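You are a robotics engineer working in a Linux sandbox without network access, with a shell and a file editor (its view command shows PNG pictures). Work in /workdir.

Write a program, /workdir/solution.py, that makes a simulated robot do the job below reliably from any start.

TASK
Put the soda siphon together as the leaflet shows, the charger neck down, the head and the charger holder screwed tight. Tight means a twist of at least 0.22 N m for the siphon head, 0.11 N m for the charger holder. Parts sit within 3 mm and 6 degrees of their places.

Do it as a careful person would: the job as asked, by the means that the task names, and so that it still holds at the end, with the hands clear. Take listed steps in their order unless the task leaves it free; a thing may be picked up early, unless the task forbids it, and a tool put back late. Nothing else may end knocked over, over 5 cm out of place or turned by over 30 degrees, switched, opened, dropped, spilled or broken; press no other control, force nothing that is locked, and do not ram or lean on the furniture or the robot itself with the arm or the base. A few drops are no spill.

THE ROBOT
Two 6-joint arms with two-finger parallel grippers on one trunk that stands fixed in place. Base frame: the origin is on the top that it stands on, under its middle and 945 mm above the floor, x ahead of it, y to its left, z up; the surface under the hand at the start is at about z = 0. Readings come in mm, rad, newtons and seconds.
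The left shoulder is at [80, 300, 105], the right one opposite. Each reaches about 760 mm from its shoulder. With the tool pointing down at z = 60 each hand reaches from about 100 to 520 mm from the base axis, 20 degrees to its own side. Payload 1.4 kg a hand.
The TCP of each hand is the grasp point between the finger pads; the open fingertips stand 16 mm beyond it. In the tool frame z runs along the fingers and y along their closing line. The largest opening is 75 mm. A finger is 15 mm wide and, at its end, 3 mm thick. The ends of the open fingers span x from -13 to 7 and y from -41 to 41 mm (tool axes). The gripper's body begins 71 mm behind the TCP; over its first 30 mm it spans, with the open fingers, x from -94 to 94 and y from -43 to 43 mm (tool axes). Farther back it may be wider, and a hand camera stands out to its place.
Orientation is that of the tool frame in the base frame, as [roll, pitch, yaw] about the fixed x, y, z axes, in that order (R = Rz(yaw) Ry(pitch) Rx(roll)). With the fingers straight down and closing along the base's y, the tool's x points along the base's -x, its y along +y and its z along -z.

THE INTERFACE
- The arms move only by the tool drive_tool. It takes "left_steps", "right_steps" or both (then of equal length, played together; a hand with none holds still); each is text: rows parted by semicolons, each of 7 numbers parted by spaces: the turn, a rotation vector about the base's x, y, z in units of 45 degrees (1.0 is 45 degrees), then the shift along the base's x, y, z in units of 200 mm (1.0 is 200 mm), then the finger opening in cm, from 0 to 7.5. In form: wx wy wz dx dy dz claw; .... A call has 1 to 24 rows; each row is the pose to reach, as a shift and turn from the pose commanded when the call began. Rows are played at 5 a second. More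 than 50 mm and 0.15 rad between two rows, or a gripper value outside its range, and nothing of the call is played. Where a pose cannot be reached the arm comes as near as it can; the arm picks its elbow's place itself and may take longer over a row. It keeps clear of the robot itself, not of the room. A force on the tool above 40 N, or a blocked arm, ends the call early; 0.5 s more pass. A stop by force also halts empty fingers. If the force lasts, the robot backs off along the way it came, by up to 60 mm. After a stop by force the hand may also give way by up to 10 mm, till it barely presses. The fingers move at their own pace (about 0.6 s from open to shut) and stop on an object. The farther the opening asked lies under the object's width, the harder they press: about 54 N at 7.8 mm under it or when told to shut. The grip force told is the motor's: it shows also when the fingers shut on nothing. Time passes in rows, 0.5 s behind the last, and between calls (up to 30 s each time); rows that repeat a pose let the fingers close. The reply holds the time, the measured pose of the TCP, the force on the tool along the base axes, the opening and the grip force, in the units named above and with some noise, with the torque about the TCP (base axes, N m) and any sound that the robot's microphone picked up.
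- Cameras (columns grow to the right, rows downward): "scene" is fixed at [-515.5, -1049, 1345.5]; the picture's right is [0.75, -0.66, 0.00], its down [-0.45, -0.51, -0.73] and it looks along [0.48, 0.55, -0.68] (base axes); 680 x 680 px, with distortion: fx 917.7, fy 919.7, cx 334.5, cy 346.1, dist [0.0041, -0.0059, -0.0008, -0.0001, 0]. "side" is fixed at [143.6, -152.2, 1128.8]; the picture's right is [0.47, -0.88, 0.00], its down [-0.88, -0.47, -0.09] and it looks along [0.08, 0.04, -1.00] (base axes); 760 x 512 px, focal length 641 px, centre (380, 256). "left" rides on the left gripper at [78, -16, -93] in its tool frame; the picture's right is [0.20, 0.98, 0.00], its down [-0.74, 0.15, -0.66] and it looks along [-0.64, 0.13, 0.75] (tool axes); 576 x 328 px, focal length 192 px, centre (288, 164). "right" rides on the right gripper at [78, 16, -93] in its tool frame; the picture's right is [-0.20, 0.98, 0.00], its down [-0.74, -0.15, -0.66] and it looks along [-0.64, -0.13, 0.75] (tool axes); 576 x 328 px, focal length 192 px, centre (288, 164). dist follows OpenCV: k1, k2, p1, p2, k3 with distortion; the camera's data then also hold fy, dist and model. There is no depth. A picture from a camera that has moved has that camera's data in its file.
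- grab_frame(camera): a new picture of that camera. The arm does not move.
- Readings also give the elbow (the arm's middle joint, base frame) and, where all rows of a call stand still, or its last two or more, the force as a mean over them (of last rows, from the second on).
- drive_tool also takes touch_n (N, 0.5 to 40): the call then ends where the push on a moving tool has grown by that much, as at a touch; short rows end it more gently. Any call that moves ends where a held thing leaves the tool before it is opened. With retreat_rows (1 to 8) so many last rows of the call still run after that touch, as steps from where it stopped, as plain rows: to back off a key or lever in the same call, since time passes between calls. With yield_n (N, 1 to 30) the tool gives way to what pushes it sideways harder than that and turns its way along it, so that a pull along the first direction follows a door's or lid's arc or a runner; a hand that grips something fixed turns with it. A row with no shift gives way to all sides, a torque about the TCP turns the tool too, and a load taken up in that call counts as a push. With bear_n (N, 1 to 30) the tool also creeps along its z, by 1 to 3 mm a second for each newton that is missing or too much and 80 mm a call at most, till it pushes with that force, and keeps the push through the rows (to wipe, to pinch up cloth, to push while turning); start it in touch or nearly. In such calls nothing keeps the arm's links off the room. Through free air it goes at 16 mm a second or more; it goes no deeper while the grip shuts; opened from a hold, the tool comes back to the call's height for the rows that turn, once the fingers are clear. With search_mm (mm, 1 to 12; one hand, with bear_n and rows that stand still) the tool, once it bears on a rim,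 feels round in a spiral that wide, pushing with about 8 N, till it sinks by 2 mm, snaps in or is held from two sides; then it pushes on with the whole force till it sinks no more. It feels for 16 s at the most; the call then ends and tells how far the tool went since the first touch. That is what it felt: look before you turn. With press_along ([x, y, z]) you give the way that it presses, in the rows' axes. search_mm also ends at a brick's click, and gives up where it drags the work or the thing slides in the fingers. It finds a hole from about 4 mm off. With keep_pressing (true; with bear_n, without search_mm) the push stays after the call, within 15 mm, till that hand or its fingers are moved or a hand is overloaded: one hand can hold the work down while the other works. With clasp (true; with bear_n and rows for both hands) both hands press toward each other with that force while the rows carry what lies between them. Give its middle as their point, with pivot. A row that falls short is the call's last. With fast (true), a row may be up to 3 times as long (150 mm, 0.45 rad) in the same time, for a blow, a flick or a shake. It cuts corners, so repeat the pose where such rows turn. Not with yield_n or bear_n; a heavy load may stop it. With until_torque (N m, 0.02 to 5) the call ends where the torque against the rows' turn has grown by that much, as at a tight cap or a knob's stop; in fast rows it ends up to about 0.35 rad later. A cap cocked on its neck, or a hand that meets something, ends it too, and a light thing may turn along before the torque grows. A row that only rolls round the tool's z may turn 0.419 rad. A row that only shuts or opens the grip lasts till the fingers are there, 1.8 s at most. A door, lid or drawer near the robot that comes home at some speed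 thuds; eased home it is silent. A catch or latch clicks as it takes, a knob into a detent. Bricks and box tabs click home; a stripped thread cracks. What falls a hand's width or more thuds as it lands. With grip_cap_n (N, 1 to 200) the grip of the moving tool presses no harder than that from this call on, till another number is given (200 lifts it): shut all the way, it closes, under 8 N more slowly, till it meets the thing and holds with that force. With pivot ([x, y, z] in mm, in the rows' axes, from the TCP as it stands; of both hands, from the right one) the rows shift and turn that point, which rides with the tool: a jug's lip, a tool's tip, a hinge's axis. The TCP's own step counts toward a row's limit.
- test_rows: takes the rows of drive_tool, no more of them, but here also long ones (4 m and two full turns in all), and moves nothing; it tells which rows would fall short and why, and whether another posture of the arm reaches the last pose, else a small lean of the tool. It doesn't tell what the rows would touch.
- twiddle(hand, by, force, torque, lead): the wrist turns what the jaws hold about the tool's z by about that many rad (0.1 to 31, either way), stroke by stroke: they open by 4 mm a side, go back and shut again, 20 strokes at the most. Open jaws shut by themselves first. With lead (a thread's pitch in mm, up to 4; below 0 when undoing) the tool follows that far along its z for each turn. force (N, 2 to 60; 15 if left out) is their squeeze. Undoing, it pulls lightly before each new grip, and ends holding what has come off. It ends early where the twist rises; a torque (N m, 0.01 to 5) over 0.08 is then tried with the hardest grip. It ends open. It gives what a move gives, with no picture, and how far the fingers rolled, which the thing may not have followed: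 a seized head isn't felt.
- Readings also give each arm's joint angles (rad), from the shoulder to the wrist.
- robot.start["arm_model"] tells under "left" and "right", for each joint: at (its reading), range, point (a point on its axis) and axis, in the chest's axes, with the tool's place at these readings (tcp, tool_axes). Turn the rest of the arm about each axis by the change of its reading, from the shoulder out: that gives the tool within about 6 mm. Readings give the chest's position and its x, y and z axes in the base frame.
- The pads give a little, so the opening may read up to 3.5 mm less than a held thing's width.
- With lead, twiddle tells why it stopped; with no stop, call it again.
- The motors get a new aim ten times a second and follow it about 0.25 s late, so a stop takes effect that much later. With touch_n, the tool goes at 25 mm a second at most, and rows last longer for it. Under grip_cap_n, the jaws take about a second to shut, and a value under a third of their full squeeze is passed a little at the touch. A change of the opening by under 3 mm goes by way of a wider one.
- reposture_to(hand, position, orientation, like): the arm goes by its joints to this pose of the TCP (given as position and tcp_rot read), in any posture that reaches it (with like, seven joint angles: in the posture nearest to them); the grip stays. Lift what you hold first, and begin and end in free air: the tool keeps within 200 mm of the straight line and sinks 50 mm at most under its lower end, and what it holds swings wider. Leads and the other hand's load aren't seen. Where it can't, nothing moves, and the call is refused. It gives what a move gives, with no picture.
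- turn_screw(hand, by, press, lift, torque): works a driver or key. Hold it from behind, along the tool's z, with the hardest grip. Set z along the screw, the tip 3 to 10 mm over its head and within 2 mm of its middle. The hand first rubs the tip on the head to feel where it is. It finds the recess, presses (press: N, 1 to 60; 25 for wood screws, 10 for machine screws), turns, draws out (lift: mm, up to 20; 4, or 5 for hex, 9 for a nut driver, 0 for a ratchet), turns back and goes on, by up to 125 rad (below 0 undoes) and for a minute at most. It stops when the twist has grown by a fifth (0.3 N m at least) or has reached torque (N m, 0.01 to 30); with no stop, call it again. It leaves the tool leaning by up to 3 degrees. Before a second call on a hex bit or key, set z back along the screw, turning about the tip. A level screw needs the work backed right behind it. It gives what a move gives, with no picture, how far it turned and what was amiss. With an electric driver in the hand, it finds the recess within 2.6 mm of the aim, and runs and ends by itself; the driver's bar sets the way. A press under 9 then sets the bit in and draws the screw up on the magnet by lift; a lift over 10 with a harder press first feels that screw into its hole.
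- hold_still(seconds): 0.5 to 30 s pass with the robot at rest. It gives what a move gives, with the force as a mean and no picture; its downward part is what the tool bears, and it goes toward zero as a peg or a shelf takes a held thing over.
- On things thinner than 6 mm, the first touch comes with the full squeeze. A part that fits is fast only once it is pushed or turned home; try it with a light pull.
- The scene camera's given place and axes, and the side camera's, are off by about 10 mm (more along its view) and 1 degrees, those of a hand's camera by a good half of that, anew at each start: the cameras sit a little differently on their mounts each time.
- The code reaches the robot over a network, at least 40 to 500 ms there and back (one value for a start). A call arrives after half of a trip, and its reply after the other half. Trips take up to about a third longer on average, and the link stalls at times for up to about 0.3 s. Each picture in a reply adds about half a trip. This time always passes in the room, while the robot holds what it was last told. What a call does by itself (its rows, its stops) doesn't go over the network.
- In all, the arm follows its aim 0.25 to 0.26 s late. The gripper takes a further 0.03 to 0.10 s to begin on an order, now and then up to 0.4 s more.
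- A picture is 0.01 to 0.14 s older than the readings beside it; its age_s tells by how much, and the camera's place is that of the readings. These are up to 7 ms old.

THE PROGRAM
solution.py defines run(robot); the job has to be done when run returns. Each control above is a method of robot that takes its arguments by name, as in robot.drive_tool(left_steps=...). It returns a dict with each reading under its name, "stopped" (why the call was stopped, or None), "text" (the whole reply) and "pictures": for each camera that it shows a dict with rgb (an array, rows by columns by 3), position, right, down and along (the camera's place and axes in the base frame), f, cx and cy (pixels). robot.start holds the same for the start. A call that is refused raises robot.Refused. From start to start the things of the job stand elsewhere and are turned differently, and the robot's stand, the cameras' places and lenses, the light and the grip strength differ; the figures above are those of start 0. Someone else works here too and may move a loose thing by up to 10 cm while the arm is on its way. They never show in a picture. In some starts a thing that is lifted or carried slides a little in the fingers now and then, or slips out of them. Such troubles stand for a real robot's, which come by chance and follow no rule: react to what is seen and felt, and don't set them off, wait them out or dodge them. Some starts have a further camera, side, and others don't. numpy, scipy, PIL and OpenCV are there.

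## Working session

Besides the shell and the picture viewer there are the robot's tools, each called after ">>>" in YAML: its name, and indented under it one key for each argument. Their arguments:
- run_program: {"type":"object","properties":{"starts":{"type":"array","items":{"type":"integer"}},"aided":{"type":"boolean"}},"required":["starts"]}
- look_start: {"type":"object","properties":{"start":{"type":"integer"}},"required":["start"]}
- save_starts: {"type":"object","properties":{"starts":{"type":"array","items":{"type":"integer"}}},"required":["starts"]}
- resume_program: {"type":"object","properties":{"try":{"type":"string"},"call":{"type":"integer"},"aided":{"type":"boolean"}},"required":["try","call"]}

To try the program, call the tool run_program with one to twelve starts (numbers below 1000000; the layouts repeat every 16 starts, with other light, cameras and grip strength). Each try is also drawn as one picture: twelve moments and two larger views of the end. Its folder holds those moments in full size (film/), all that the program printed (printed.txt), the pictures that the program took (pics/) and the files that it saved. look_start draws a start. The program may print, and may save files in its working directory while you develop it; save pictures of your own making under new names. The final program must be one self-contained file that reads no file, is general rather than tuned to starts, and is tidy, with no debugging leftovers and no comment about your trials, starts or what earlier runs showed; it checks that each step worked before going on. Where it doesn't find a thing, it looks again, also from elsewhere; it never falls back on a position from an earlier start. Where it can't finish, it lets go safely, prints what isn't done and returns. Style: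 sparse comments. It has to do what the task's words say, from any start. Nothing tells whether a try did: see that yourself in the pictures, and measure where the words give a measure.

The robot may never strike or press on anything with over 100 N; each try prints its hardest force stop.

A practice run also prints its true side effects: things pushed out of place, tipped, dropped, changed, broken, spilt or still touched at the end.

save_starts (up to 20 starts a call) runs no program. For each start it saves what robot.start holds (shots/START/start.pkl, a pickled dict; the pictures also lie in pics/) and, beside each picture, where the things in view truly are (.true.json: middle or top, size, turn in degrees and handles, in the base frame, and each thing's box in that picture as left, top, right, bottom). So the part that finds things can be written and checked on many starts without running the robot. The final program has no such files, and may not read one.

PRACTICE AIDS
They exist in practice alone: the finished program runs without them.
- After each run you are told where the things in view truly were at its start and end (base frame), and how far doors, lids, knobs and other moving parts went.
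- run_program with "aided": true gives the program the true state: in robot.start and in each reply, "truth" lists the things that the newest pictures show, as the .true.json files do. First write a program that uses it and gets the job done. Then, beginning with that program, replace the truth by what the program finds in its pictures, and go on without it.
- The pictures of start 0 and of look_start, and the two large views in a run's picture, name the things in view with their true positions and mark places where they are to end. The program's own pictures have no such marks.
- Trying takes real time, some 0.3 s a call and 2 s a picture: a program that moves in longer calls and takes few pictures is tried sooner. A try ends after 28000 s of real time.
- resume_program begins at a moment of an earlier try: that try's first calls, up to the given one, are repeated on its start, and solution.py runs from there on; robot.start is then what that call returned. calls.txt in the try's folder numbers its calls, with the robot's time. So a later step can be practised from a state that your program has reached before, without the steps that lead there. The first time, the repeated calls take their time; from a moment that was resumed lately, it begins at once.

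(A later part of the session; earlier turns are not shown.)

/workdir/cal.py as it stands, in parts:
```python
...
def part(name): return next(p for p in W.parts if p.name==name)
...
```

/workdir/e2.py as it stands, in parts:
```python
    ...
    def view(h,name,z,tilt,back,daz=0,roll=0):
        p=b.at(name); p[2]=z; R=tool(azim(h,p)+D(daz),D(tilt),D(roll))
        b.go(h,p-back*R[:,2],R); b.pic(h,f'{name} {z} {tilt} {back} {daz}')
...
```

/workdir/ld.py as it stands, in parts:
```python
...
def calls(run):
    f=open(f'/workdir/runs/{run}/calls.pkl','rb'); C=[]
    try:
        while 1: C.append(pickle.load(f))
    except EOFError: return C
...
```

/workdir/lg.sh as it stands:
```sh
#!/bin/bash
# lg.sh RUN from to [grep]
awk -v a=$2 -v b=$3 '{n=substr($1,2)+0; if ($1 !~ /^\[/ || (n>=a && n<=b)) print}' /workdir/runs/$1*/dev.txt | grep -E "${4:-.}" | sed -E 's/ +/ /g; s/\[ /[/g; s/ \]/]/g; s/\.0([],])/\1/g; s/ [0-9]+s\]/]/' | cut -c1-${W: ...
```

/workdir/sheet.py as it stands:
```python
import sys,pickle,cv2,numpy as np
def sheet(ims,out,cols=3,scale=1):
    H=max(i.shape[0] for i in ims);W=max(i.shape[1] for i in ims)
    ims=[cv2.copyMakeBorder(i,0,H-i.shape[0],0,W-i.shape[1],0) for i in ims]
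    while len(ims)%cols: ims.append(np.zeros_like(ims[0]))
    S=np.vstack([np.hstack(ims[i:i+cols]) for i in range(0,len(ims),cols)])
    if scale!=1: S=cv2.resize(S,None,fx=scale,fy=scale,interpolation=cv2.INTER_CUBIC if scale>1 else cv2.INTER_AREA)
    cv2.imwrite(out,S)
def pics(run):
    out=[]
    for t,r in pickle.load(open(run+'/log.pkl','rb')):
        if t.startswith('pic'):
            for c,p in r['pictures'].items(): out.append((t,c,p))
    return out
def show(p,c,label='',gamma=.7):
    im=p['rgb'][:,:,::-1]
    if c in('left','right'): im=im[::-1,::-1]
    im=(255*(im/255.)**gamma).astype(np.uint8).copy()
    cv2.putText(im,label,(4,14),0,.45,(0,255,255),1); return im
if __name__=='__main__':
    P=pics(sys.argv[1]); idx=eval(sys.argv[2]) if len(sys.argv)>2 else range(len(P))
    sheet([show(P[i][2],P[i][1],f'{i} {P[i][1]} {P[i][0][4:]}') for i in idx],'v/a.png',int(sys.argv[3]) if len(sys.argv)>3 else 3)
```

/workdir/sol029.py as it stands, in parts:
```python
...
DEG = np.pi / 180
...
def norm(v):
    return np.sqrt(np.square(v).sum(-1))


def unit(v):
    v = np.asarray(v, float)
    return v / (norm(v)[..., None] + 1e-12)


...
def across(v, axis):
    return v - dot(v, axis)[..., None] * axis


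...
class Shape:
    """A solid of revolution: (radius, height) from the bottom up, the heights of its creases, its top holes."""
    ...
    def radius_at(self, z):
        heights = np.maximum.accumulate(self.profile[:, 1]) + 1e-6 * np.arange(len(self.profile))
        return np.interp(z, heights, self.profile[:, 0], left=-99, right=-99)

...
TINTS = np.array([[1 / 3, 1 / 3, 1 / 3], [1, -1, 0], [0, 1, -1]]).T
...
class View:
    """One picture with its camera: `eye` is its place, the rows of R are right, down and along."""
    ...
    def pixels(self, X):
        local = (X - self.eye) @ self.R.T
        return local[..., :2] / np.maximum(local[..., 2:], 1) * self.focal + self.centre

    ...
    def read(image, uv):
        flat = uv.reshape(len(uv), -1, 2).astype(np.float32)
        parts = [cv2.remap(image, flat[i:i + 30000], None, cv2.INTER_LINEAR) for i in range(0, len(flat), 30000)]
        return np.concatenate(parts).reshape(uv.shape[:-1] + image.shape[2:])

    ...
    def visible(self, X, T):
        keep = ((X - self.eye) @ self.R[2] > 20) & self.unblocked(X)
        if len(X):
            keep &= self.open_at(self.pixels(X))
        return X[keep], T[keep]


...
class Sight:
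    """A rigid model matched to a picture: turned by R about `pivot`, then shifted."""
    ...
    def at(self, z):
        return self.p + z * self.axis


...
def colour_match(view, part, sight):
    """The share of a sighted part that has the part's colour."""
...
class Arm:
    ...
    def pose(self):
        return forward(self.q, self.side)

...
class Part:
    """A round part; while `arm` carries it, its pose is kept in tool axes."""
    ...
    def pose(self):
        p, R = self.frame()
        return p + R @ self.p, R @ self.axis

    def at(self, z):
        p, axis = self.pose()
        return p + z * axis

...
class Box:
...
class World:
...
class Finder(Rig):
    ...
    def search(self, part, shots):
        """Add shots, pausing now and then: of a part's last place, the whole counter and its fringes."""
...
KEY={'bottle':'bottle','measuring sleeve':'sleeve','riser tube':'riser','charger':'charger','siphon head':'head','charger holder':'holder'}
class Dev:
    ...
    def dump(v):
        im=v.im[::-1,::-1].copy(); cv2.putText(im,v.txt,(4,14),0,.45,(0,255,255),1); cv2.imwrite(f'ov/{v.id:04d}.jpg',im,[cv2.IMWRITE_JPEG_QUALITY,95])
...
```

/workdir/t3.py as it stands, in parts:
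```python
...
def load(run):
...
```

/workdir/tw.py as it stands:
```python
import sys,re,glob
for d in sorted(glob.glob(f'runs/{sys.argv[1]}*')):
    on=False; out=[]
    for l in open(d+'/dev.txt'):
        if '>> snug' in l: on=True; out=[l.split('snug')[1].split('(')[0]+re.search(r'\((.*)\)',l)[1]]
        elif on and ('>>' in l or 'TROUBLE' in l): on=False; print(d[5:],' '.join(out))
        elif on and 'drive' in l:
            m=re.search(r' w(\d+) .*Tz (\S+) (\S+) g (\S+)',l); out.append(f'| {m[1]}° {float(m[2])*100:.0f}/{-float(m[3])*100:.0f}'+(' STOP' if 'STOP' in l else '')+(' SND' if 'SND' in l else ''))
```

```bash
cd /workdir; W=175 ./lg.sh 029_start223 498 552 | grep -v "bottle False"
```

```text
[498] drive r 1 d [0.8 -0. -0.3] w0 P [225.7 5.4 338.2] F [-0.6 0.7 -1.4] Tz 0.0 -0.02 g 32.2 32.2 
[499] drive r 1 d [-0.1 0.3 1.1] w0 P [225.7 5.4 338.2] F [-1. -0.1 -0.9] Tz -0.01 -0.03 g 32.2 31.5 
[500] drive r 1 d [-0.1 0.3 0.5] w0 P [225.8 5.6 340.3] F [-1.4 -1.7 -2.7] Tz 0.0 -0.04 g 32.2 31.9 
[501] see r holder True q0.76 n83 sh [-1.2 -1.2 -0.] rot [-0.5 0.2 -0.] est [226.8 9. 320.3] [-0. 0.] true [224, 3, 318] 4 s1.4
[502] see l bottle True q0.78 n53 sh [-0.7 0.3 0.6] rot [0.2 0.3 -0.] est [224.3 13.2 90.2] [0.1 0.2] true [223, 12, 90] 0 s0.7
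[502] see l holder True q0.60 n59 sh [-2.1 -4. 0.6] rot [-0.6 0.8 -0.] est [225.2 5.7 320.7] [0.2 0.5] true [224, 3, 318] 4 s3.9
[502] see l charger True q0.60 n40 sh [0.4 0.2 1.1] rot [0.1 -0.2 -0.] est [226.2 9.6 251.3] [3.2 -4.4] true [224, 9, 249] 9 s1.8
[502] OFFSET [0.2 -8.5] h 287.9 [0.1 0.3]
[503] drive r 1 d [1.7 3.8 -0.7] w0 P [226.6 7.9 340.] F [-1. -0.1 0.7] Tz -0.01 0.01 g 32.2 31.6 
[504] drive r 1 d [0.7 0.7 -0.5] w0 P [227.3 8.2 339.6] F [-1.2 -0.5 -0.3] Tz -0.04 -0.02 g 32.2 31.7 
[505] drive r 1 d [-0.1 0.8 -0.] w0 P [227.6 9.1 339.3] F [0.8 -0.6 -0.5] Tz -0.01 -0.01 g 32.2 32.0 
[506] drive r 1 d [-0.4 0.1 -0.1] w0 P [228.5 11. 339.4] F [0.2 1.7 1.9] Tz -0.05 -0.02 g 32.2 31.6 
[507] see r holder True q0.78 n82 sh [-0.9 -0.7 0.] rot [-0.8 0.3 0.] est [228. 11.7 319.6] [0.1 0.] true [227, 9, 316] 4 s1.4
[508] see l bottle True q0.75 n53 sh [-0.3 0.2 0.5] rot [0.1 0.3 -0.] est [224.4 13.4 90.2] [0.2 0.2] true [223, 12, 90] 0 s0.8
[508] see l holder True q0.61 n61 sh [3.4 2.9 -0.7] rot [-0.1 -0. 0.] est [229.7 14.7 318.9] [0. -0.2] true [227, 9, 316] 4 s3.9
[508] see l charger True q0.61 n37 sh [0.3 -0.2 1.] rot [-0.3 0.1 0.] est [226.2 9.4 251.4] [3.2 -4.2] true [224, 9, 249] 9 s1.5
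[508] OFFSET [4.8 1.] h 286.3 [-0.1 -0.3]
[509] drive r 1 d [-2.4 -4.2 0.7] w0 P [225.5 7.7 340.2] F [0. -1. -3.6] Tz -0.04 -0.03 g 32.2 31.7 
[510] drive r 1 d [0.1 -1.4 -0.] w0 P [226.4 7.1 340.] F [0.1 0.3 0.8] Tz -0.03 -0.01 g 32.2 31.7 
[511] drive r 1 d [-0.4 -0.8 -0.4] w0 P [226.1 5.6 339.3] F [-0.5 1.3 0.9] Tz -0.01 -0.04 g 32.2 31.8 
[512] see r holder True q0.76 n83 sh [-1. -1.1 0.1] rot [0.3 -0.4 -0.] est [226.8 9.8 319.4] [0.2 0.1] true [224, 4, 317] 4 s1.0
[513] see l bottle True q0.80 n53 sh [-0.7 0.5 0.6] rot [0.1 0.1 -0.] est [224.3 13.3 90.1] [0.2 0.2] true [223, 12, 90] 0 s0.6
[513] see l holder False q0.66 n60 sh [-1.3 -3.4 0.8] rot [-2.9 1.8 0.] est [226.8 9.8 319.3] [0.2 0.1] true [224, 4, 317] 4 s6.1
[513] see l holder True q0.72 n61 sh [18. -1.4 -1.5] rot [1.4 3.4 -0.] est [232.2 15.6 317.8] [0.8 0.1] true [224, 4, 317] 4 s3.7
[513] see l charger True q0.61 n39 sh [0.2 -0.2 -1.8] rot [0.1 -0.1 -0.] est [226.3 9.1 251.2] [3.3 -4.4] true [224, 9, 249] 9 s2.4
[513] OFFSET [6.7 1.8] h 285.3 [0.6 -0.]
[514] drive r 2 d [-5.3 -6. 1.5] w1 P [221.6 0.9 343.2] F [-0.2 -0.2 -0.3] Tz 0.03 0.01 g 32.2 31.8 
[515] drive r 1 d [-1. -0.4 -1.3] w0 P [219.8 -1.3 340.4] F [0.9 1. 3.3] Tz 0.03 -0.03 g 32.2 32.4 
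[516] drive r 1 d [0.2 1. 0.5] w0 P [219.7 -1.3 339.6] F [1.2 -0.7 -1.] Tz 0.0 -0.04 g 32.2 32.1 
[517] drive r 1 d [0.2 1. 0.5] w0 P [219. -0.5 339.8] F [0.4 -0.6 -1.4] Tz 0.02 -0.06 g 32.2 31.7 
[518] see r holder True q0.75 n82 sh [-4.9 -7.4 1.7] rot [0.2 -0.7 0.] est [225.9 8.2 318.5] [-0.2 0.6] true [219, -4, 317] 4 s2.7
[519] see l bottle True q0.77 n53 sh [-1. 0.6 0.5] rot [0.2 0.2 -0.] est [224.3 13.1 90.1] [0.2 0.1] true [223, 12, 90] 0 s0.4
[519] see l holder False q0.58 n73 sh [4.9 6.1 -0.3] rot [0.2 -0.1 0.] est [225.9 8.2 318.5] [-0.2 0.6] true [219, -4, 317] 4 s7.1
[519] see l holder True q0.61 n68 sh [9. 4.4 0.5] rot [1.9 3.6 -0.] est [231. 14.9 319.2] [0.3 0.3] true [219, -4, 317] 4 s2.4
[519] see l charger True q0.67 n38 sh [0.2 -0. 1.1] rot [0. -0.1 -0.] est [226.3 9. 251.3] [3.4 -4.5] true [224, 9, 249] 9 s1.8
[519] OFFSET [5.9 1.2] h 286.5 [0.1 0.1]
[519] << centre 2.49
[519] >> lower right t=776
[520] drive r 3 d [-4.6 -5. -17.2] w0 P [217. -2. 336.3] F [0.4 -0.4 1.9] Tz 0.0 -0.02 g 32.2 31.9 
[521] see r holder True q0.63 n83 sh [-4.1 -8.3 -2.4] rot [-2. 0.7 -0.] est [229.6 12.3 316.1] [-1.2 -1.3] true [218, -4, 314] 2 s3.9
[522] see l bottle True q0.77 n53 sh [-0.7 0.5 0.3] rot [0.2 0.3 -0.] est [224.1 13. 90.1] [0.2 0.1] true [223, 12, 90] 0 s0.5
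[522] see l holder True q0.64 n67 sh [0.3 2.3 7.3] rot [-1.3 1.2 0.] est [230.4 14.1 323.] [-0.8 -1.1] true [218, -4, 314] 2 s4.9
[522] see l charger True q0.62 n38 sh [0.3 0.2 -1.9] rot [-0.1 0.1 0.] est [226.3 8.9 251.1] [3.5 -4.5] true [224, 9, 249] 9 s3.0
[522] OFFSET [5.8 1.2] h 290.5 [-1. -1.3]
[523] drive r 1 d [-1.6 -2.4 13.2] w0 P [214.9 -6.1 336.8] F [0.1 1.1 1.2] Tz 0.0 -0.01 g 32.2 31.6 
[524] drive r 1 d [-0.5 0. 4.] w1 P [213.4 -7.2 341.8] F [0.9 0.8 1.9] Tz 0.03 -0.02 g 32.2 31.7 
[525] drive r 1 d [0.7 1. 1.1] w1 P [214.3 -6.7 342.6] F [-0.5 -0.4 1.3] Tz -0.06 -0.02 g 32.2 31.3 
[526] drive r 1 d [-0.2 0.4 0.2] w0 P [213.8 -6.2 342.8] F [0.5 -0.4 -0.3] Tz 0.0 0.0 g 32.2 31.8 
[527] see r holder False q0.62 n91 sh [6. 4. -3.3] rot [0.5 2.1 -0.] est [226.8 8.9 326.7] [0.4 0.3] true [213, -9, 320] 3 s10.1
[527] see r holder True q0.76 n83 sh [-9.6 -11.5 1.9] rot [2.7 -1.5 -0.] est [221.7 2.7 328.3] [-0.8 -2.2] true [213, -9, 320] 3 s3.0
[528] see l bottle True q0.78 n53 sh [-0.8 0.5 0.3] rot [0.3 0.2 -0.] est [224.2 13. 90.1] [0.2 0.1] true [223, 12, 90] 0 s0.5
[528] see l holder True q0.85 n57 sh [-4.4 -11.1 -5.] rot [-4.2 1.1 -0.] est [215.7 -6.5 323.3] [1.3 1.1] true [213, -9, 320] 3 s4.6
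[528] see l charger True q0.67 n38 sh [-0.3 -0.3 -1.7] rot [0.9 -0.6 -0.1] est [226.4 9. 250.9] [3.4 -4.8] true [224, 9, 249] 10 s3.4
[528] OFFSET [-10.2 -20.7] h 290.7 [1. 1.]
[529] drive r 3 d [10.8 15.3 4.] w1 P [222.7 8.8 344.] F [-0.6 -0.5 -1.3] Tz 0.01 -0.04 g 32.2 32.0 
[530] drive r 1 d [1.3 0.5 1.3] w0 P [224.3 9.4 347.] F [-1.5 -1. -1.] Tz -0.02 -0.01 g 32.2 32.4 
[531] drive r 1 d [0.6 0.1 0.1] w0 P [224.6 10.1 346.7] F [1.1 1.5 1.6] Tz 0.03 -0.02 g 32.2 31.7 
[532] drive r 1 d [0.5 -0.6 0.] w0 P [226.5 9.5 346.8] F [-0.3 3.1 1.7] Tz -0.04 -0.03 g 32.2 31.6 
[533] see r holder True q0.82 n82 sh [0.5 0.9 0.] rot [1.2 -1.1 -0.] est [228.6 9.5 327.4] [-0.2 -0.4] true [225, 8, 324] 2 s1.6
[534] see l bottle True q0.80 n53 sh [-0.7 0.5 0.3] rot [0.1 0.2 -0.] est [224.4 13.5 90.1] [0.2 0.] true [223, 12, 90] 0 s0.4
[534] see l holder True q0.68 n64 sh [1.2 5. -4.1] rot [-0.4 0.9 0.] est [230.2 13.7 323.6] [0.2 0.] true [225, 8, 324] 2 s4.0
[534] see l charger True q0.65 n38 sh [-0.1 -0.2 -1.6] rot [1.1 -0.6 -0.1] est [226.3 8.8 250.8] [3.4 -5.1] true [224, 9, 249] 10 s3.2
[534] OFFSET [4.9 0.3] h 291.0 [-0.1 0.]
[535] drive r 1 d [-2.5 -4.8 3.5] w0 P [224.9 6.1 348.6] F [0. -0.4 0.4] Tz -0.01 -0.02 g 32.2 32.1 
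[536] drive r 1 d [-1. -0.8 0.6] w0 P [224.1 5.5 349.2] F [-0.3 -1.1 -0.9] Tz -0.01 0.01 g 32.2 31.8 
[537] drive r 1 d [-0.2 -0.7 0.3] w0 P [223.7 4.5 349.9] F [0.3 1. 0.] Tz -0.01 -0.01 g 32.2 32.2 
[538] drive r 1 d [-0.4 0.1 0.4] w0 P [222.9 3.4 352.5] F [-1.4 -0.7 -1.] Tz 0.03 -0.03 g 32.2 31.8 
[539] see r holder True q0.82 n82 sh [-0.3 -0.2 0.1] rot [0.9 -1. -0.] est [226.7 7.6 330.] [0. -0.4] true [222, 2, 330] 2 s1.3
[540] see l bottle True q0.78 n54 sh [-1.1 0.4 0.3] rot [0.1 0. 0.] est [224.4 13.4 90.2] [0.2 -0.] true [223, 12, 90] 0 s0.5
[540] see l holder False q0.80 n61 sh [5.7 5.2 2.] rot [-0.1 0.7 0.] est [226.7 7.6 330.] [0. -0.4] true [222, 2, 330] 2 s6.8
[540] see l holder True q0.81 n65 sh [6.4 4.9 1.9] rot [-0.1 0.5 0.] est [230.9 13.7 331.6] [0.2 -0.1] true [222, 2, 330] 2 s1.4
[540] see l charger True q0.68 n38 sh [-0.4 -0.4 -1.5] rot [0.6 -0.4 -0.1] est [226.3 8.7 250.6] [3.4 -5.3] true [224, 9, 249] 10 s3.1
[540] OFFSET [5.6 0.6] h 299.0 [0. -0.1]
[541] drive r 1 d [-3.9 -5.4 -3.7] w0 P [219.7 -1.1 349.1] F [0.5 0.3 0.7] Tz 0.0 -0.03 g 32.2 31.9 
[542] drive r 1 d [-0.5 -0.1 -0.5] w0 P [219.4 -1.4 349.6] F [1. 1. 0.6] Tz -0.01 -0.02 g 32.2 31.7 
[543] drive r 1 d [-0. -0.2 -0.6] w0 P [218.6 -1.9 347.] F [-0.7 0.1 -0.9] Tz 0.01 0.0 g 32.2 32.0 
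[544] drive r 1 d [0.3 0.7 0.5] w0 P [218.1 -1.3 347.2] F [-1. 0. 0.9] Tz -0.02 -0.01 g 32.2 32.6 
[545] see r holder True q0.81 n82 sh [-4. -6.3 -1.4] rot [1.2 -1.2 -0.] est [226.2 7.9 326.3] [-0.3 -0.3] true [217, -3, 325] 2 s2.8
[546] see l bottle True q0.80 n53 sh [-0.9 0.5 0.3] rot [0.1 0.2 -0.] est [224.3 13.4 90.1] [0.2 -0.1] true [223, 12, 90] 0 s0.4
[546] see l holder False q0.73 n54 sh [-4.9 -10.9 -2.6] rot [-0.5 0.4 -0.] est [226.2 7.9 326.3] [-0.3 -0.3] true [217, -3, 325] 2 s10.8
[546] see l holder True q0.68 n63 sh [-4.2 -11.4 0.7] rot [-1.3 -0.4 -0.] est [220.4 -2.3 326.8] [0. 0.6] true [217, -3, 325] 2 s2.0
[546] see l charger True q0.70 n38 sh [-0.3 -0.3 -1.4] rot [0.6 -0.4 -0.1] est [226.2 8.6 250.5] [3.3 -5.5] true [224, 9, 249] 10 s2.8
[546] OFFSET [-4.5 -15.8] h 294.2 [-0.2 0.6]
[546] << centre 2.96
[547] drive r 4 d [5.9 11.7 -24.2] w1 P [224.2 11. 323.5] F [0.2 0.8 0.6] Tz -0.03 -0.04 g 32.2 31.8 
[548] see r holder True q0.78 n84 sh [1.2 3.4 0.3] rot [-0.3 -0. -0.] est [225.4 10.2 302.4] [0.3 0.3] true [223, 8, 301] 4 s2.0
[549] see l bottle True q0.81 n53 sh [-0.6 0.3 0.1] rot [0.3 0.4 -0.] est [224.2 13.5 90.2] [0.2 -0.1] true [223, 12, 90] 0 s0.7
[549] see l holder True q0.63 n64 sh [0.5 -1.5 1.] rot [-3.2 1.1 0.] est [225.6 9.2 303.2] [1.1 1.9] true [223, 8, 301] 4 s4.7
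[549] OFFSET [0.2 -5.1] h 270.6 [0.9 2.]
[550] drive r 4 d [-1.4 4. -28.5] w2 P [223.6 13.9 295.6] F [1.4 1.2 2.] Tz 0.03 0.02 g 32.2 31.8 
[551] see r holder True q0.80 n84 sh [1.7 2.2 0.] rot [1.1 -0.4 -0.] est [225.3 13.1 275.1] [0.3 -0.2] true [224, 11, 272] 2 s1.5
[551] see r bottle True q0.71 n66 sh [0.3 3.8 -0.] rot [-0. 0.9 0.] est [224.1 14. 90.1] [0.2 -0.2] true [223, 12, 90] 0 s1.4
[552] see l bottle True q0.80 n52 sh [-0.2 0.1 -0.1] rot [0.2 0.2 -0.] est [224. 14.1 90.1] [0.2 -0.2] true [223, 12, 90] 0 s0.6
[552] see l holder True q0.77 n60 sh [-2.5 1.2 1.1] rot [-0.6 -0.3 0.] est [226.2 12. 274.6] [0.2 0.3] true [224, 11, 272] 2 s1.5
[552] OFFSET [1.6 -1.9] h 242.0 [-0. 0.5]
```

```bash
cd /workdir; python3 tw.py 029 | awk '{n=split($0,a,"|"); printf "%s", a[1]; for(i=(n>4?n-3:2);i<=n;i++) printf "|%s", a[i]; print " (" n ")"}' | cut -c1-150; cat ovm.py
```

```text
029_start208  left head 0.99,0.96,0.50,-1.32 | 0° 3/5 | 0° -5/1 | 0° 0/-0 | 0° 0/-0 (15)
029_start208  left holder 0.86,1.05,0.43,-1.24 | 0° -6/-0 | 0° -1/5 | 0° -1/3 | 1° -4/5 (12)
029_start211  left head 0.79,0.79,-0.17,-1.77 | 0° 1/2 | 1° -4/-2 | 0° -2/-3 | 0° 4/-1 (16)
029_start211  left holder 0.86,1.05,-0.17,-1.84 | 0° 2/-5 | 0° -4/-2 | 0° 1/-0 | 0° 3/1 (14)
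029_start213  left head 0.99,0.96,0.02,-1.79 | 0° 2/-1 | 1° 1/-4 | 0° 1/-2 | 0° 2/-3 (19)
029_start213  left holder 0.93,1.22,0.03,-1.78 | 0° -2/9 | 1° -2/-0 | 0° 0/4 | 0° -4/6 (13)
029_start214  right head 1.06,1.13,1.81,-0.14 | 0° -2/7 | 1° -6/3 | 0° -1/5 | 0° 2/1 (14)
029_start214  left holder 1.04,1.22,0.01,-1.95 | 0° -3/3 | 1° 2/4 | 0° 2/-0 | 1° 0/2 (13)
029_start216  left head 1.06,1.13,0.02,-1.94 | 0° -1/7 | 1° 2/3 | 0° -3/1 | 0° -5/-1 (17)
029_start216  left holder 1.04,1.22,0.03,-1.93 | 0° -5/8 | 0° 1/-0 | 0° 0/1 | 0° -1/6 (12)
029_start217  left head 0.67,0.96,-0.34,-1.73 | 0° -8/-3 | 0° 3/4 | 0° -2/2 | 0° 1/5 (21)
029_start217  right holder 0.65,1.05,1.72,0.32 | 0° -3/2 | 0° 2/-0 | 0° 0/2 | 0° -6/4 (14)
029_start219  left head 1.06,1.13,0.15,-1.80 | 0° 0/9 | 1° 5/-0 | 0° 0/1 | 1° -3/-2 (17)
029_start219  right holder 1.04,1.22,1.79,-0.16 | 0° 2/1 | 1° 1/4 | 0° 1/2 | 1° 3/4 (12)
029_start223  left head 0.99,0.96,-0.14,-1.96 | 0° -2/2 | 0° 3/-1 | 0° -1/-6 | 0° -3/-4 (16)
029_start223  left holder 0.83,1.22,-0.21,-1.88 | 0° 8/-2 | 1° 8/2 | 0° -4/3 | 0° 1/-0 (20)
029_start230  right head 1.09,0.96,1.82,-0.14 | 0° 0/3 | 0° 0/-1 | 0° -2/-3 | 1° 4/-1 (16)
029_start230  right holder 1.04,1.22,1.82,-0.14 | 0° -6/2 | 0° -6/2 | 0° -1/1 | 0° 4/3 (13)
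029_start234  left head 0.74,0.79,-0.07,-1.60 | 0° 1/-3 | 1° -1/-5 | 0° 1/-3 | 0° 2/-2 (17)
029_start234  left holder 0.76,1.05,-0.06,-1.59 | 0° -3/2 | 0° -3/-0 | 0° -1/-2 | 0° 1/2 (13)
029_start236  left head 0.88,0.96,0.46,-1.22 | 0° 4/2 | 1° -1/-3 | 0° 2/-4 | 0° -3/-2 (15)
029_start236  left holder 0.65,1.05,0.31,-1.09 | 0° 6/6 | 1° -2/-0 | 0° 2/-5 | 0° 4/-1 (18)
029_start237  left head 0.79,0.79,0.25,-1.36 | 0° 5/-7 | 0° 5/-3 | 0° 0/-0 | 0° 5/-3 (17)
029_start237  left holder 0.65,0.87,0.11,-1.29 | 0° 0/2 | 0° 2/-3 | 0° 1/-3 | 0° 4/-2 (15)
import sys,glob,cv2
from sheet import sheet
ims=[]
for a in sys.argv[1:]:
    run,ids=a.split(':'); F=sorted(glob.glob(f'runs/{run}/ov/*.jpg'))
    for i in ids.split(','):
        lo,hi=(int(x) for x in (i.split('-')*2)[:2] ) if '-' in i else (int(i),)*2
        ims+=[cv2.imread(f) for f in F if lo<=int(f[-8:-4])<=hi]
sheet(ims[:15],'v/a.png',3,1)
```

```bash
cd /workdir; cat > crop.py <<'E'
# crop.py RUN ids [scale] : overlay pictures, cropped round the coloured dots
import sys,cv2,numpy as np
run,ids=sys.argv[1],sys.argv[2].split(','); S=int(sys.argv[3]) if len(sys.argv)>3 else 3; ims=[]
for i in ids:
    im=cv2.imread(f'runs/{run}/ov/{int(i):04d}.jpg'); b,g,r=[im[...,k].astype(int) for k in range(3)]
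    m=(g-np.maximum(r,b)>45); m[:20]=0; y,x=np.nonzero(m); cy,cx=(int(np.median(y)),int(np.median(x))) if len(x) else (164,288)
    h=210//S; cy=np.clip(cy,h,328-h); cx=np.clip(cx,h,576-h)
    c=cv2.resize(im[cy-h:cy+h,cx-h:cx+h],(420,420),interpolation=cv2.INTER_CUBIC); cv2.putText(c,i,(4,16),0,.6,(0,255,255),1); ims.append(c)
while len(ims)%3: ims.append(0*ims[0])
cv2.imwrite('v/a.png',np.vstack([np.hstack(ims[i:i+3]) for i in range(0,len(ims),3)]))
E
python3 crop.py 029_start223 502,508,513,519,528,540; cat > tw2.py <<'E'
import sys,re,glob
for d in sorted(glob.glob(f'runs/{sys.argv[1]}_*')):
    on=False; res=[]
    for l in open(d+'/dev.txt'):
        if '>> snug' in l: on=True; out=[]; name=l.split()[5]
        elif on and ('>>' in l or 'TROUBLE' in l): on=False; res.append(f'{name} '+' '.join('%.2f'%x for x in out[max(0,out.index(max(out))-2):out.index(max(out))+1]))
        elif on and 'drive' in l:
            m=re.search(r' w(\d+) .*Tz (\S+) (\S+) g (\S+)',l); out.append((float(m[2])-float(m[3]))/2)
    print(d[5:],' | '.join(res))
E
python3 tw2.py 029
```

```text
029_start208 head 0.23 0.36 0.45 | holder 0.10 0.14 0.49
029_start211 head 0.14 0.33 0.56 | holder 0.11 0.19 0.45
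029_start213 head 0.21 0.42 0.46 | holder 0.16 0.16 0.40
029_start214 head 0.21 0.42 0.51 | holder 0.13 0.35 0.41
029_start216 head 0.23 0.36 0.46 | holder 0.17 0.12 0.41
029_start217 head 0.03 0.02 0.36 | holder 0.16 0.26 0.41
029_start219 head 0.32 0.29 0.45 | holder 0.04 0.17 0.46
029_start223 head 0.28 0.43 0.47 | holder 0.24 0.26 0.51
029_start230 head 0.33 0.38 0.47 | holder 0.07 0.24 0.42
029_start234 head 0.20 0.43 0.45 | holder 0.07 0.14 0.42
029_start236 head 0.11 0.33 0.48 | holder 0.19 0.33 0.46
029_start237 head 0.27 0.12 0.41 | holder 0.15 0.19 0.42
```

View /workdir/v/a.png

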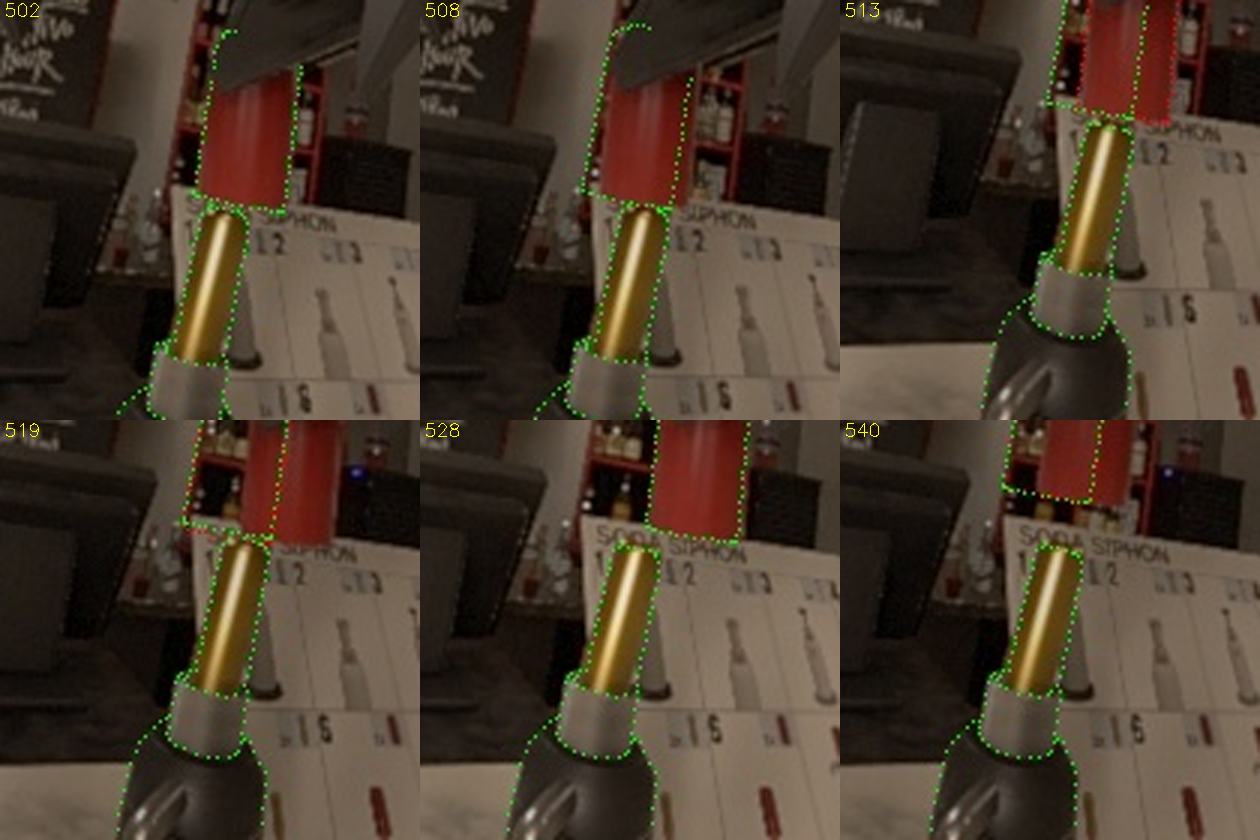

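```bash
cd /workdir; mkdir -p bench; cat > harvest.py <<'E'
# harvest.py SOLUTION RUN : replay a run and keep the inputs of every sighting
import sys,pickle,os
sol,run_=sys.argv[1:3]; src=open(sol).read(); D=f'/workdir/runs/{run_}'; os.makedirs(D+'/rp',exist_ok=True); f=open(D+'/calls.pkl','rb'); os.chdir(D+'/rp'); exec(src)
out=open(f'/workdir/bench/{run_}.pkl','wb'); W=[]
class Rob:
    class Refused(Exception): pass
    def __init__(s): s.start=pickle.load(f)[2]; s.n=0
    def __getattr__(s,name):
        def call(**kw):
            n,k,rep=pickle.load(f); s.n+=1
            assert n==name and set(k)==set(kw),(s.n,n,name)
            return rep
        return call
def sh(s): return (s.profile,s.creases,s.holes)
def sol_(s):
    if isinstance(s,Box): return ('box',s.half,s.p,s.R)
    return ('part',sh(s.shape),*s.pose())
vi=View.__init__
def vi2(s,pic): vi(s,pic); s.pic=pic
View.__init__=vi2
sight0=World.sight; done=set()
def sight(w,arm,view,part):
    s=sight0(w,arm,view,part); dev=w.dev; p,axis=part.pose()
    doubt,lean=w.belief.doubt(part,arm,part.at(np.clip(part.shown,0,part.shape.height).mean()),axis); key=KEY[part.name]; now=view.id==dev.n
    pickle.dump(dict(id=view.id,now=now,arm=arm.name,part=key,holder=part.arm and part.arm.name,shape=sh(part.shape),p=p,axis=axis,doubt=doubt+1.5,lean=lean+DEG,shown=part.shown,eye=view.eye,R=view.R,white=view.white,balls=view.balls,solids=[sol_(x) for x in view.solids],
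        pic=None if view.id in done else dict(view.pic),free=None if view.id in done else np.packbits(view.free>0.5),res=(s.p,s.axis,s.quality,s.count),true=dev.T.get(key,{}).get('centre') if now and key in dev.fresh else None,tb=dev.T.get('bottle',{}).get('centre'),eb=None if w.bottle.p is None else w.bottle.at(90)),out); done.add(view.id)
    return s
World.sight=sight
Dev.keep=lambda *a:None
cv2.imwrite=lambda *a:None
run(Rob()); out.close()
E
export OMP_NUM_THREADS=1; time (ls runs | grep ^029 | xargs -P2 -I{} sh -c 'python3 harvest.py sol029.py {} | tail -1'); ls -la bench
```

```text
The charger holder is in place.
The charger holder is in place.
The charger holder is in place.
The charger holder is in place.
The charger holder is in place.
The charger holder is in place.
The charger holder is in place.
The charger holder is in place.
The charger holder is in place.
The charger holder is in place.
The charger holder is in place.
The charger holder is in place.
total 1231072
drwxr-xr-x  2 agent agent      4096 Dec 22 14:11 .
drwxr-xr-x 12 agent agent      4096 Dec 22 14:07 ..
-rw-r--r--  1 agent agent 105255946 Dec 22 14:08 029_start208.pkl
-rw-r--r--  1 agent agent  96888725 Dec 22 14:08 029_start211.pkl
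-rw-r--r--  1 agent agent 116653803 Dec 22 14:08 029_start213.pkl
-rw-r--r--  1 agent agent  98104815 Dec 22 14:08 029_start214.pkl
-rw-r--r--  1 agent agent  92044196 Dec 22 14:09 029_start216.pkl
-rw-r--r--  1 agent agent  98682481 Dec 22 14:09 029_start217.pkl
-rw-r--r--  1 agent agent 110632181 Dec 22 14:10 029_start219.pkl
-rw-r--r--  1 agent agent 129950722 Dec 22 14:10 029_start223.pkl
-rw-r--r--  1 agent agent 104044914 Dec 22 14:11 029_start230.pkl
-rw-r--r--  1 agent agent 104550739 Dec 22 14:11 029_start234.pkl
-rw-r--r--  1 agent agent  96823256 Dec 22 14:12 029_start236.pkl
-rw-r--r--  1 agent agent 106945387 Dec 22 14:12 029_start237.pkl
real	4m55.394s
user	9m6.624s
sys	0m19.043s
```

```bash
cd /workdir; cat > bn.py <<'E'
import pickle,glob,sys,os
SRC=os.environ.get('SRC','src')
exec(''.join(open(f).read() for f in sorted(glob.glob(f'/workdir/{SRC}/[a-z]_*.py'))))
np.set_printoptions(precision=1,suppress=True,linewidth=200)
W0=World(); SH={}
def shape(t):
    k=t[0].tobytes()
    if k not in SH: SH[k]=Shape(*t)
    return SH[k]
def solid(t):
    if t[0]=='box': b=Box(t[1],t[2]); b.R=t[3]; return b
    s=Part('x',shape(t[1]),p=t[2]); s.axis=t[3]; return s
def cases(run):
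    f=open(f'/workdir/bench/{run}.pkl','rb'); pics={}; i=0
    while 1:
        try: c=pickle.load(f)
        except EOFError: return
        if c['pic']: pics[c['id']]=c['pic'],c['free']
        c['run'],c['i']=run,i; i+=1; c['pic'],c['free']=pics[c['id']]; yield c
def setup(c):
    v=View(c['pic']); v.eye,v.R,v.white,v.balls=c['eye'],c['R'],c['white'],c['balls']; v.solids=[solid(t) for t in c['solids']]
    v.free=np.unpackbits(c['free']).reshape(v.free.shape).astype(np.float32)
    part=getattr(W0,c['part']); part.shape=shape(c['shape']); part.p,part.axis,part.shown=c['p'],c['axis'],c['shown']
    return v,part
def error(c,p,axis):
    """across the ray, against the truth taken relative to the bottle"""
    if c['true'] is None or c['tb'] is None or c['eb'] is None or norm((np.array(c['true'])-c['tb'])[:2])>40: return None
    h={'bottle':90}.get(c['part'],c['shape'][0][:,1].max()/2); X=p+h*axis; e=X-(np.array(c['true'])-c['tb']+c['eb'])
    return norm(across(e,unit(X-c['eye'])))
def role(c): return 'own' if c['holder']==c['arm'] else 'helper' if c['holder'] else 'still'
RUNS=sorted(os.path.basename(f)[:-4] for f in glob.glob('/workdir/bench/*.pkl'))
E
cat > b1.py <<'E'
from bn import *
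rows=[]
for r in RUNS:
    for c in cases(r):
        p,axis,q,n=c['res']
        if q<.38 or n<20 or not c['now']: continue
        v,part=setup(c); s=Sight(p+axis*np.mean(part.coloured)); s.p,s.axis=p,axis
        z = np.linspace(*part.coloured, 5)[:, None, None]; side = unit(np.cross(axis, s.pivot - v.eye)) * np.array([[-0.6], [0], [0.6]])
        X = (s.at(z) + side * part.shape.radius_at(z)).reshape(-1, 3); X = v.visible(X, X)[0]
        t=np.log(v.read(v.rgb,v.pixels(X))/v.white)@TINTS if len(X)>2 else np.zeros((0,3))
        rows.append(dict(run=r,id=c['id'],part=c['part'],role=role(c),cm=colour_match(v,part,s),e=error(c,p,axis),q=q,n=n,t=t))
pickle.dump(rows,open('b1.pkl','wb'))
E
OMP_NUM_THREADS=1 python3 b1.py; python3 - <<'E'
import pickle,numpy as np
np.set_printoptions(precision=2,suppress=True,linewidth=200)
R=pickle.load(open('/workdir/b1.pkl','rb'))
for part in 'bottle sleeve riser head charger holder'.split():
    for role in ('own','helper','still'):
        S=[r for r in R if r['part']==part and r['role']==role]
        if not S: continue
        e=np.array([r['e'] for r in S if r['e'] is not None]); T=np.vstack([r['t'] for r in S])
        print(part,role,len(S),'cm',np.percentile([r['cm'] for r in S],[5,25,50]),'err',np.percentile(e,[50,90,99]) if len(e) else '', (e>5).sum(),'tint',*[np.percentile(T[:,k],[5,50,95]) for k in range(3)])
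E
```

```text
bottle own 22 cm [0.87 0.91 0.93] err [1.12 6.18 8.3 ] 4 tint [-0.52 -0.31  0.02] [-0.02  0.01  0.04] [-0.01  0.02  0.06]
bottle still 1356 cm [0.5 0.5 0.5] err [1.22 3.31 7.09] 56 tint [-0.99 -0.31 -0.06] [-0.03  0.01  0.03] [-0.02  0.02  0.05]
sleeve own 96 cm [0.85 0.92 0.96] err [1.12 2.18 5.7 ] 2 tint [-0.41 -0.01  0.31] [-0.07 -0.02  0.01] [-0.04 -0.01  0.04]
sleeve helper 59 cm [0.51 0.69 0.8 ] err [0.84 2.83 4.82] 0 tint [-1.01 -0.35  0.02] [-0.03 -0.    0.02] [-0.03  0.    0.04]
sleeve still 65 cm [0.5  0.5  0.92] err [0.85 1.59 1.99] 0 tint [-0.4  -0.07  0.31] [-0.05 -0.02  0.01] [-0.03 -0.01  0.04]
riser own 145 cm [0.25 0.45 0.53] err [2.22 4.89 7.04] 11 tint [-1.76 -1.12 -0.36] [-0.67 -0.41 -0.2 ] [-0.58 -0.45 -0.32]
riser helper 109 cm [0.18 0.5  0.5 ] err [1.38 3.53 9.46] 6 tint [-1.53 -1.12 -0.5 ] [-0.52 -0.26 -0.  ] [-0.53 -0.38 -0.04]
riser still 65 cm [0.52 0.81 0.89] err [1.64 4.39 9.25] 1 tint [-1.25 -0.79 -0.32] [-0.59 -0.44 -0.24] [-0.55 -0.48 -0.36]
head own 120 cm [0.75 0.83 0.87] err [2.78 4.32 6.98] 7 tint [-1.62 -1.26 -0.61] [-0.07 -0.02  0.02] [-0.1  -0.04  0.01]
head helper 84 cm [0.66 0.74 0.86] err [2.45 3.62 5.86] 2 tint [-1.82 -1.39 -0.62] [-0.06 -0.01  0.03] [-0.1  -0.04  0.02]
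head still 74 cm [0.68 0.81 0.87] err [2.4  3.87 5.07] 1 tint [-1.7  -1.28 -0.61] [-0.06 -0.02  0.02] [-0.1  -0.04  0.01]
charger own 98 cm [0.62 0.7  0.8 ] err [2.52 5.32 9.54] 8 tint [-1.61 -0.8   0.16] [0.08 0.19 0.23] [0.36 0.75 0.84]
charger helper 56 cm [0.46 0.64 0.71] err [ 2.84  4.81 10.79] 5 tint [-1.35 -0.91 -0.27] [-0.    0.18  0.22] [-0.02  0.69  0.86]
charger still 160 cm [0.64 0.81 0.93] err [2.01 3.69 7.9 ] 8 tint [-1.18 -0.8  -0.16] [0.08 0.19 0.23] [0.45 0.76 0.86]
holder own 178 cm [0.54 0.7  0.77] err [2.38 3.87 6.22] 7 tint [-1.71 -1.07 -0.51] [0.55 0.92 1.15] [-0.12  0.02  0.08]
holder helper 134 cm [0.48 0.65 0.72] err [ 2.24  3.73 20.44] 9 tint [-1.7  -1.21 -0.61] [0.1 0.9 1.1] [-0.1   0.01  0.08]
holder still 96 cm [0.73 0.84 0.9 ] err [1.63 2.74 3.72] 0 tint [-1.41 -1.01 -0.54] [0.67 0.92 1.13] [-0.07  0.03  0.08]
```

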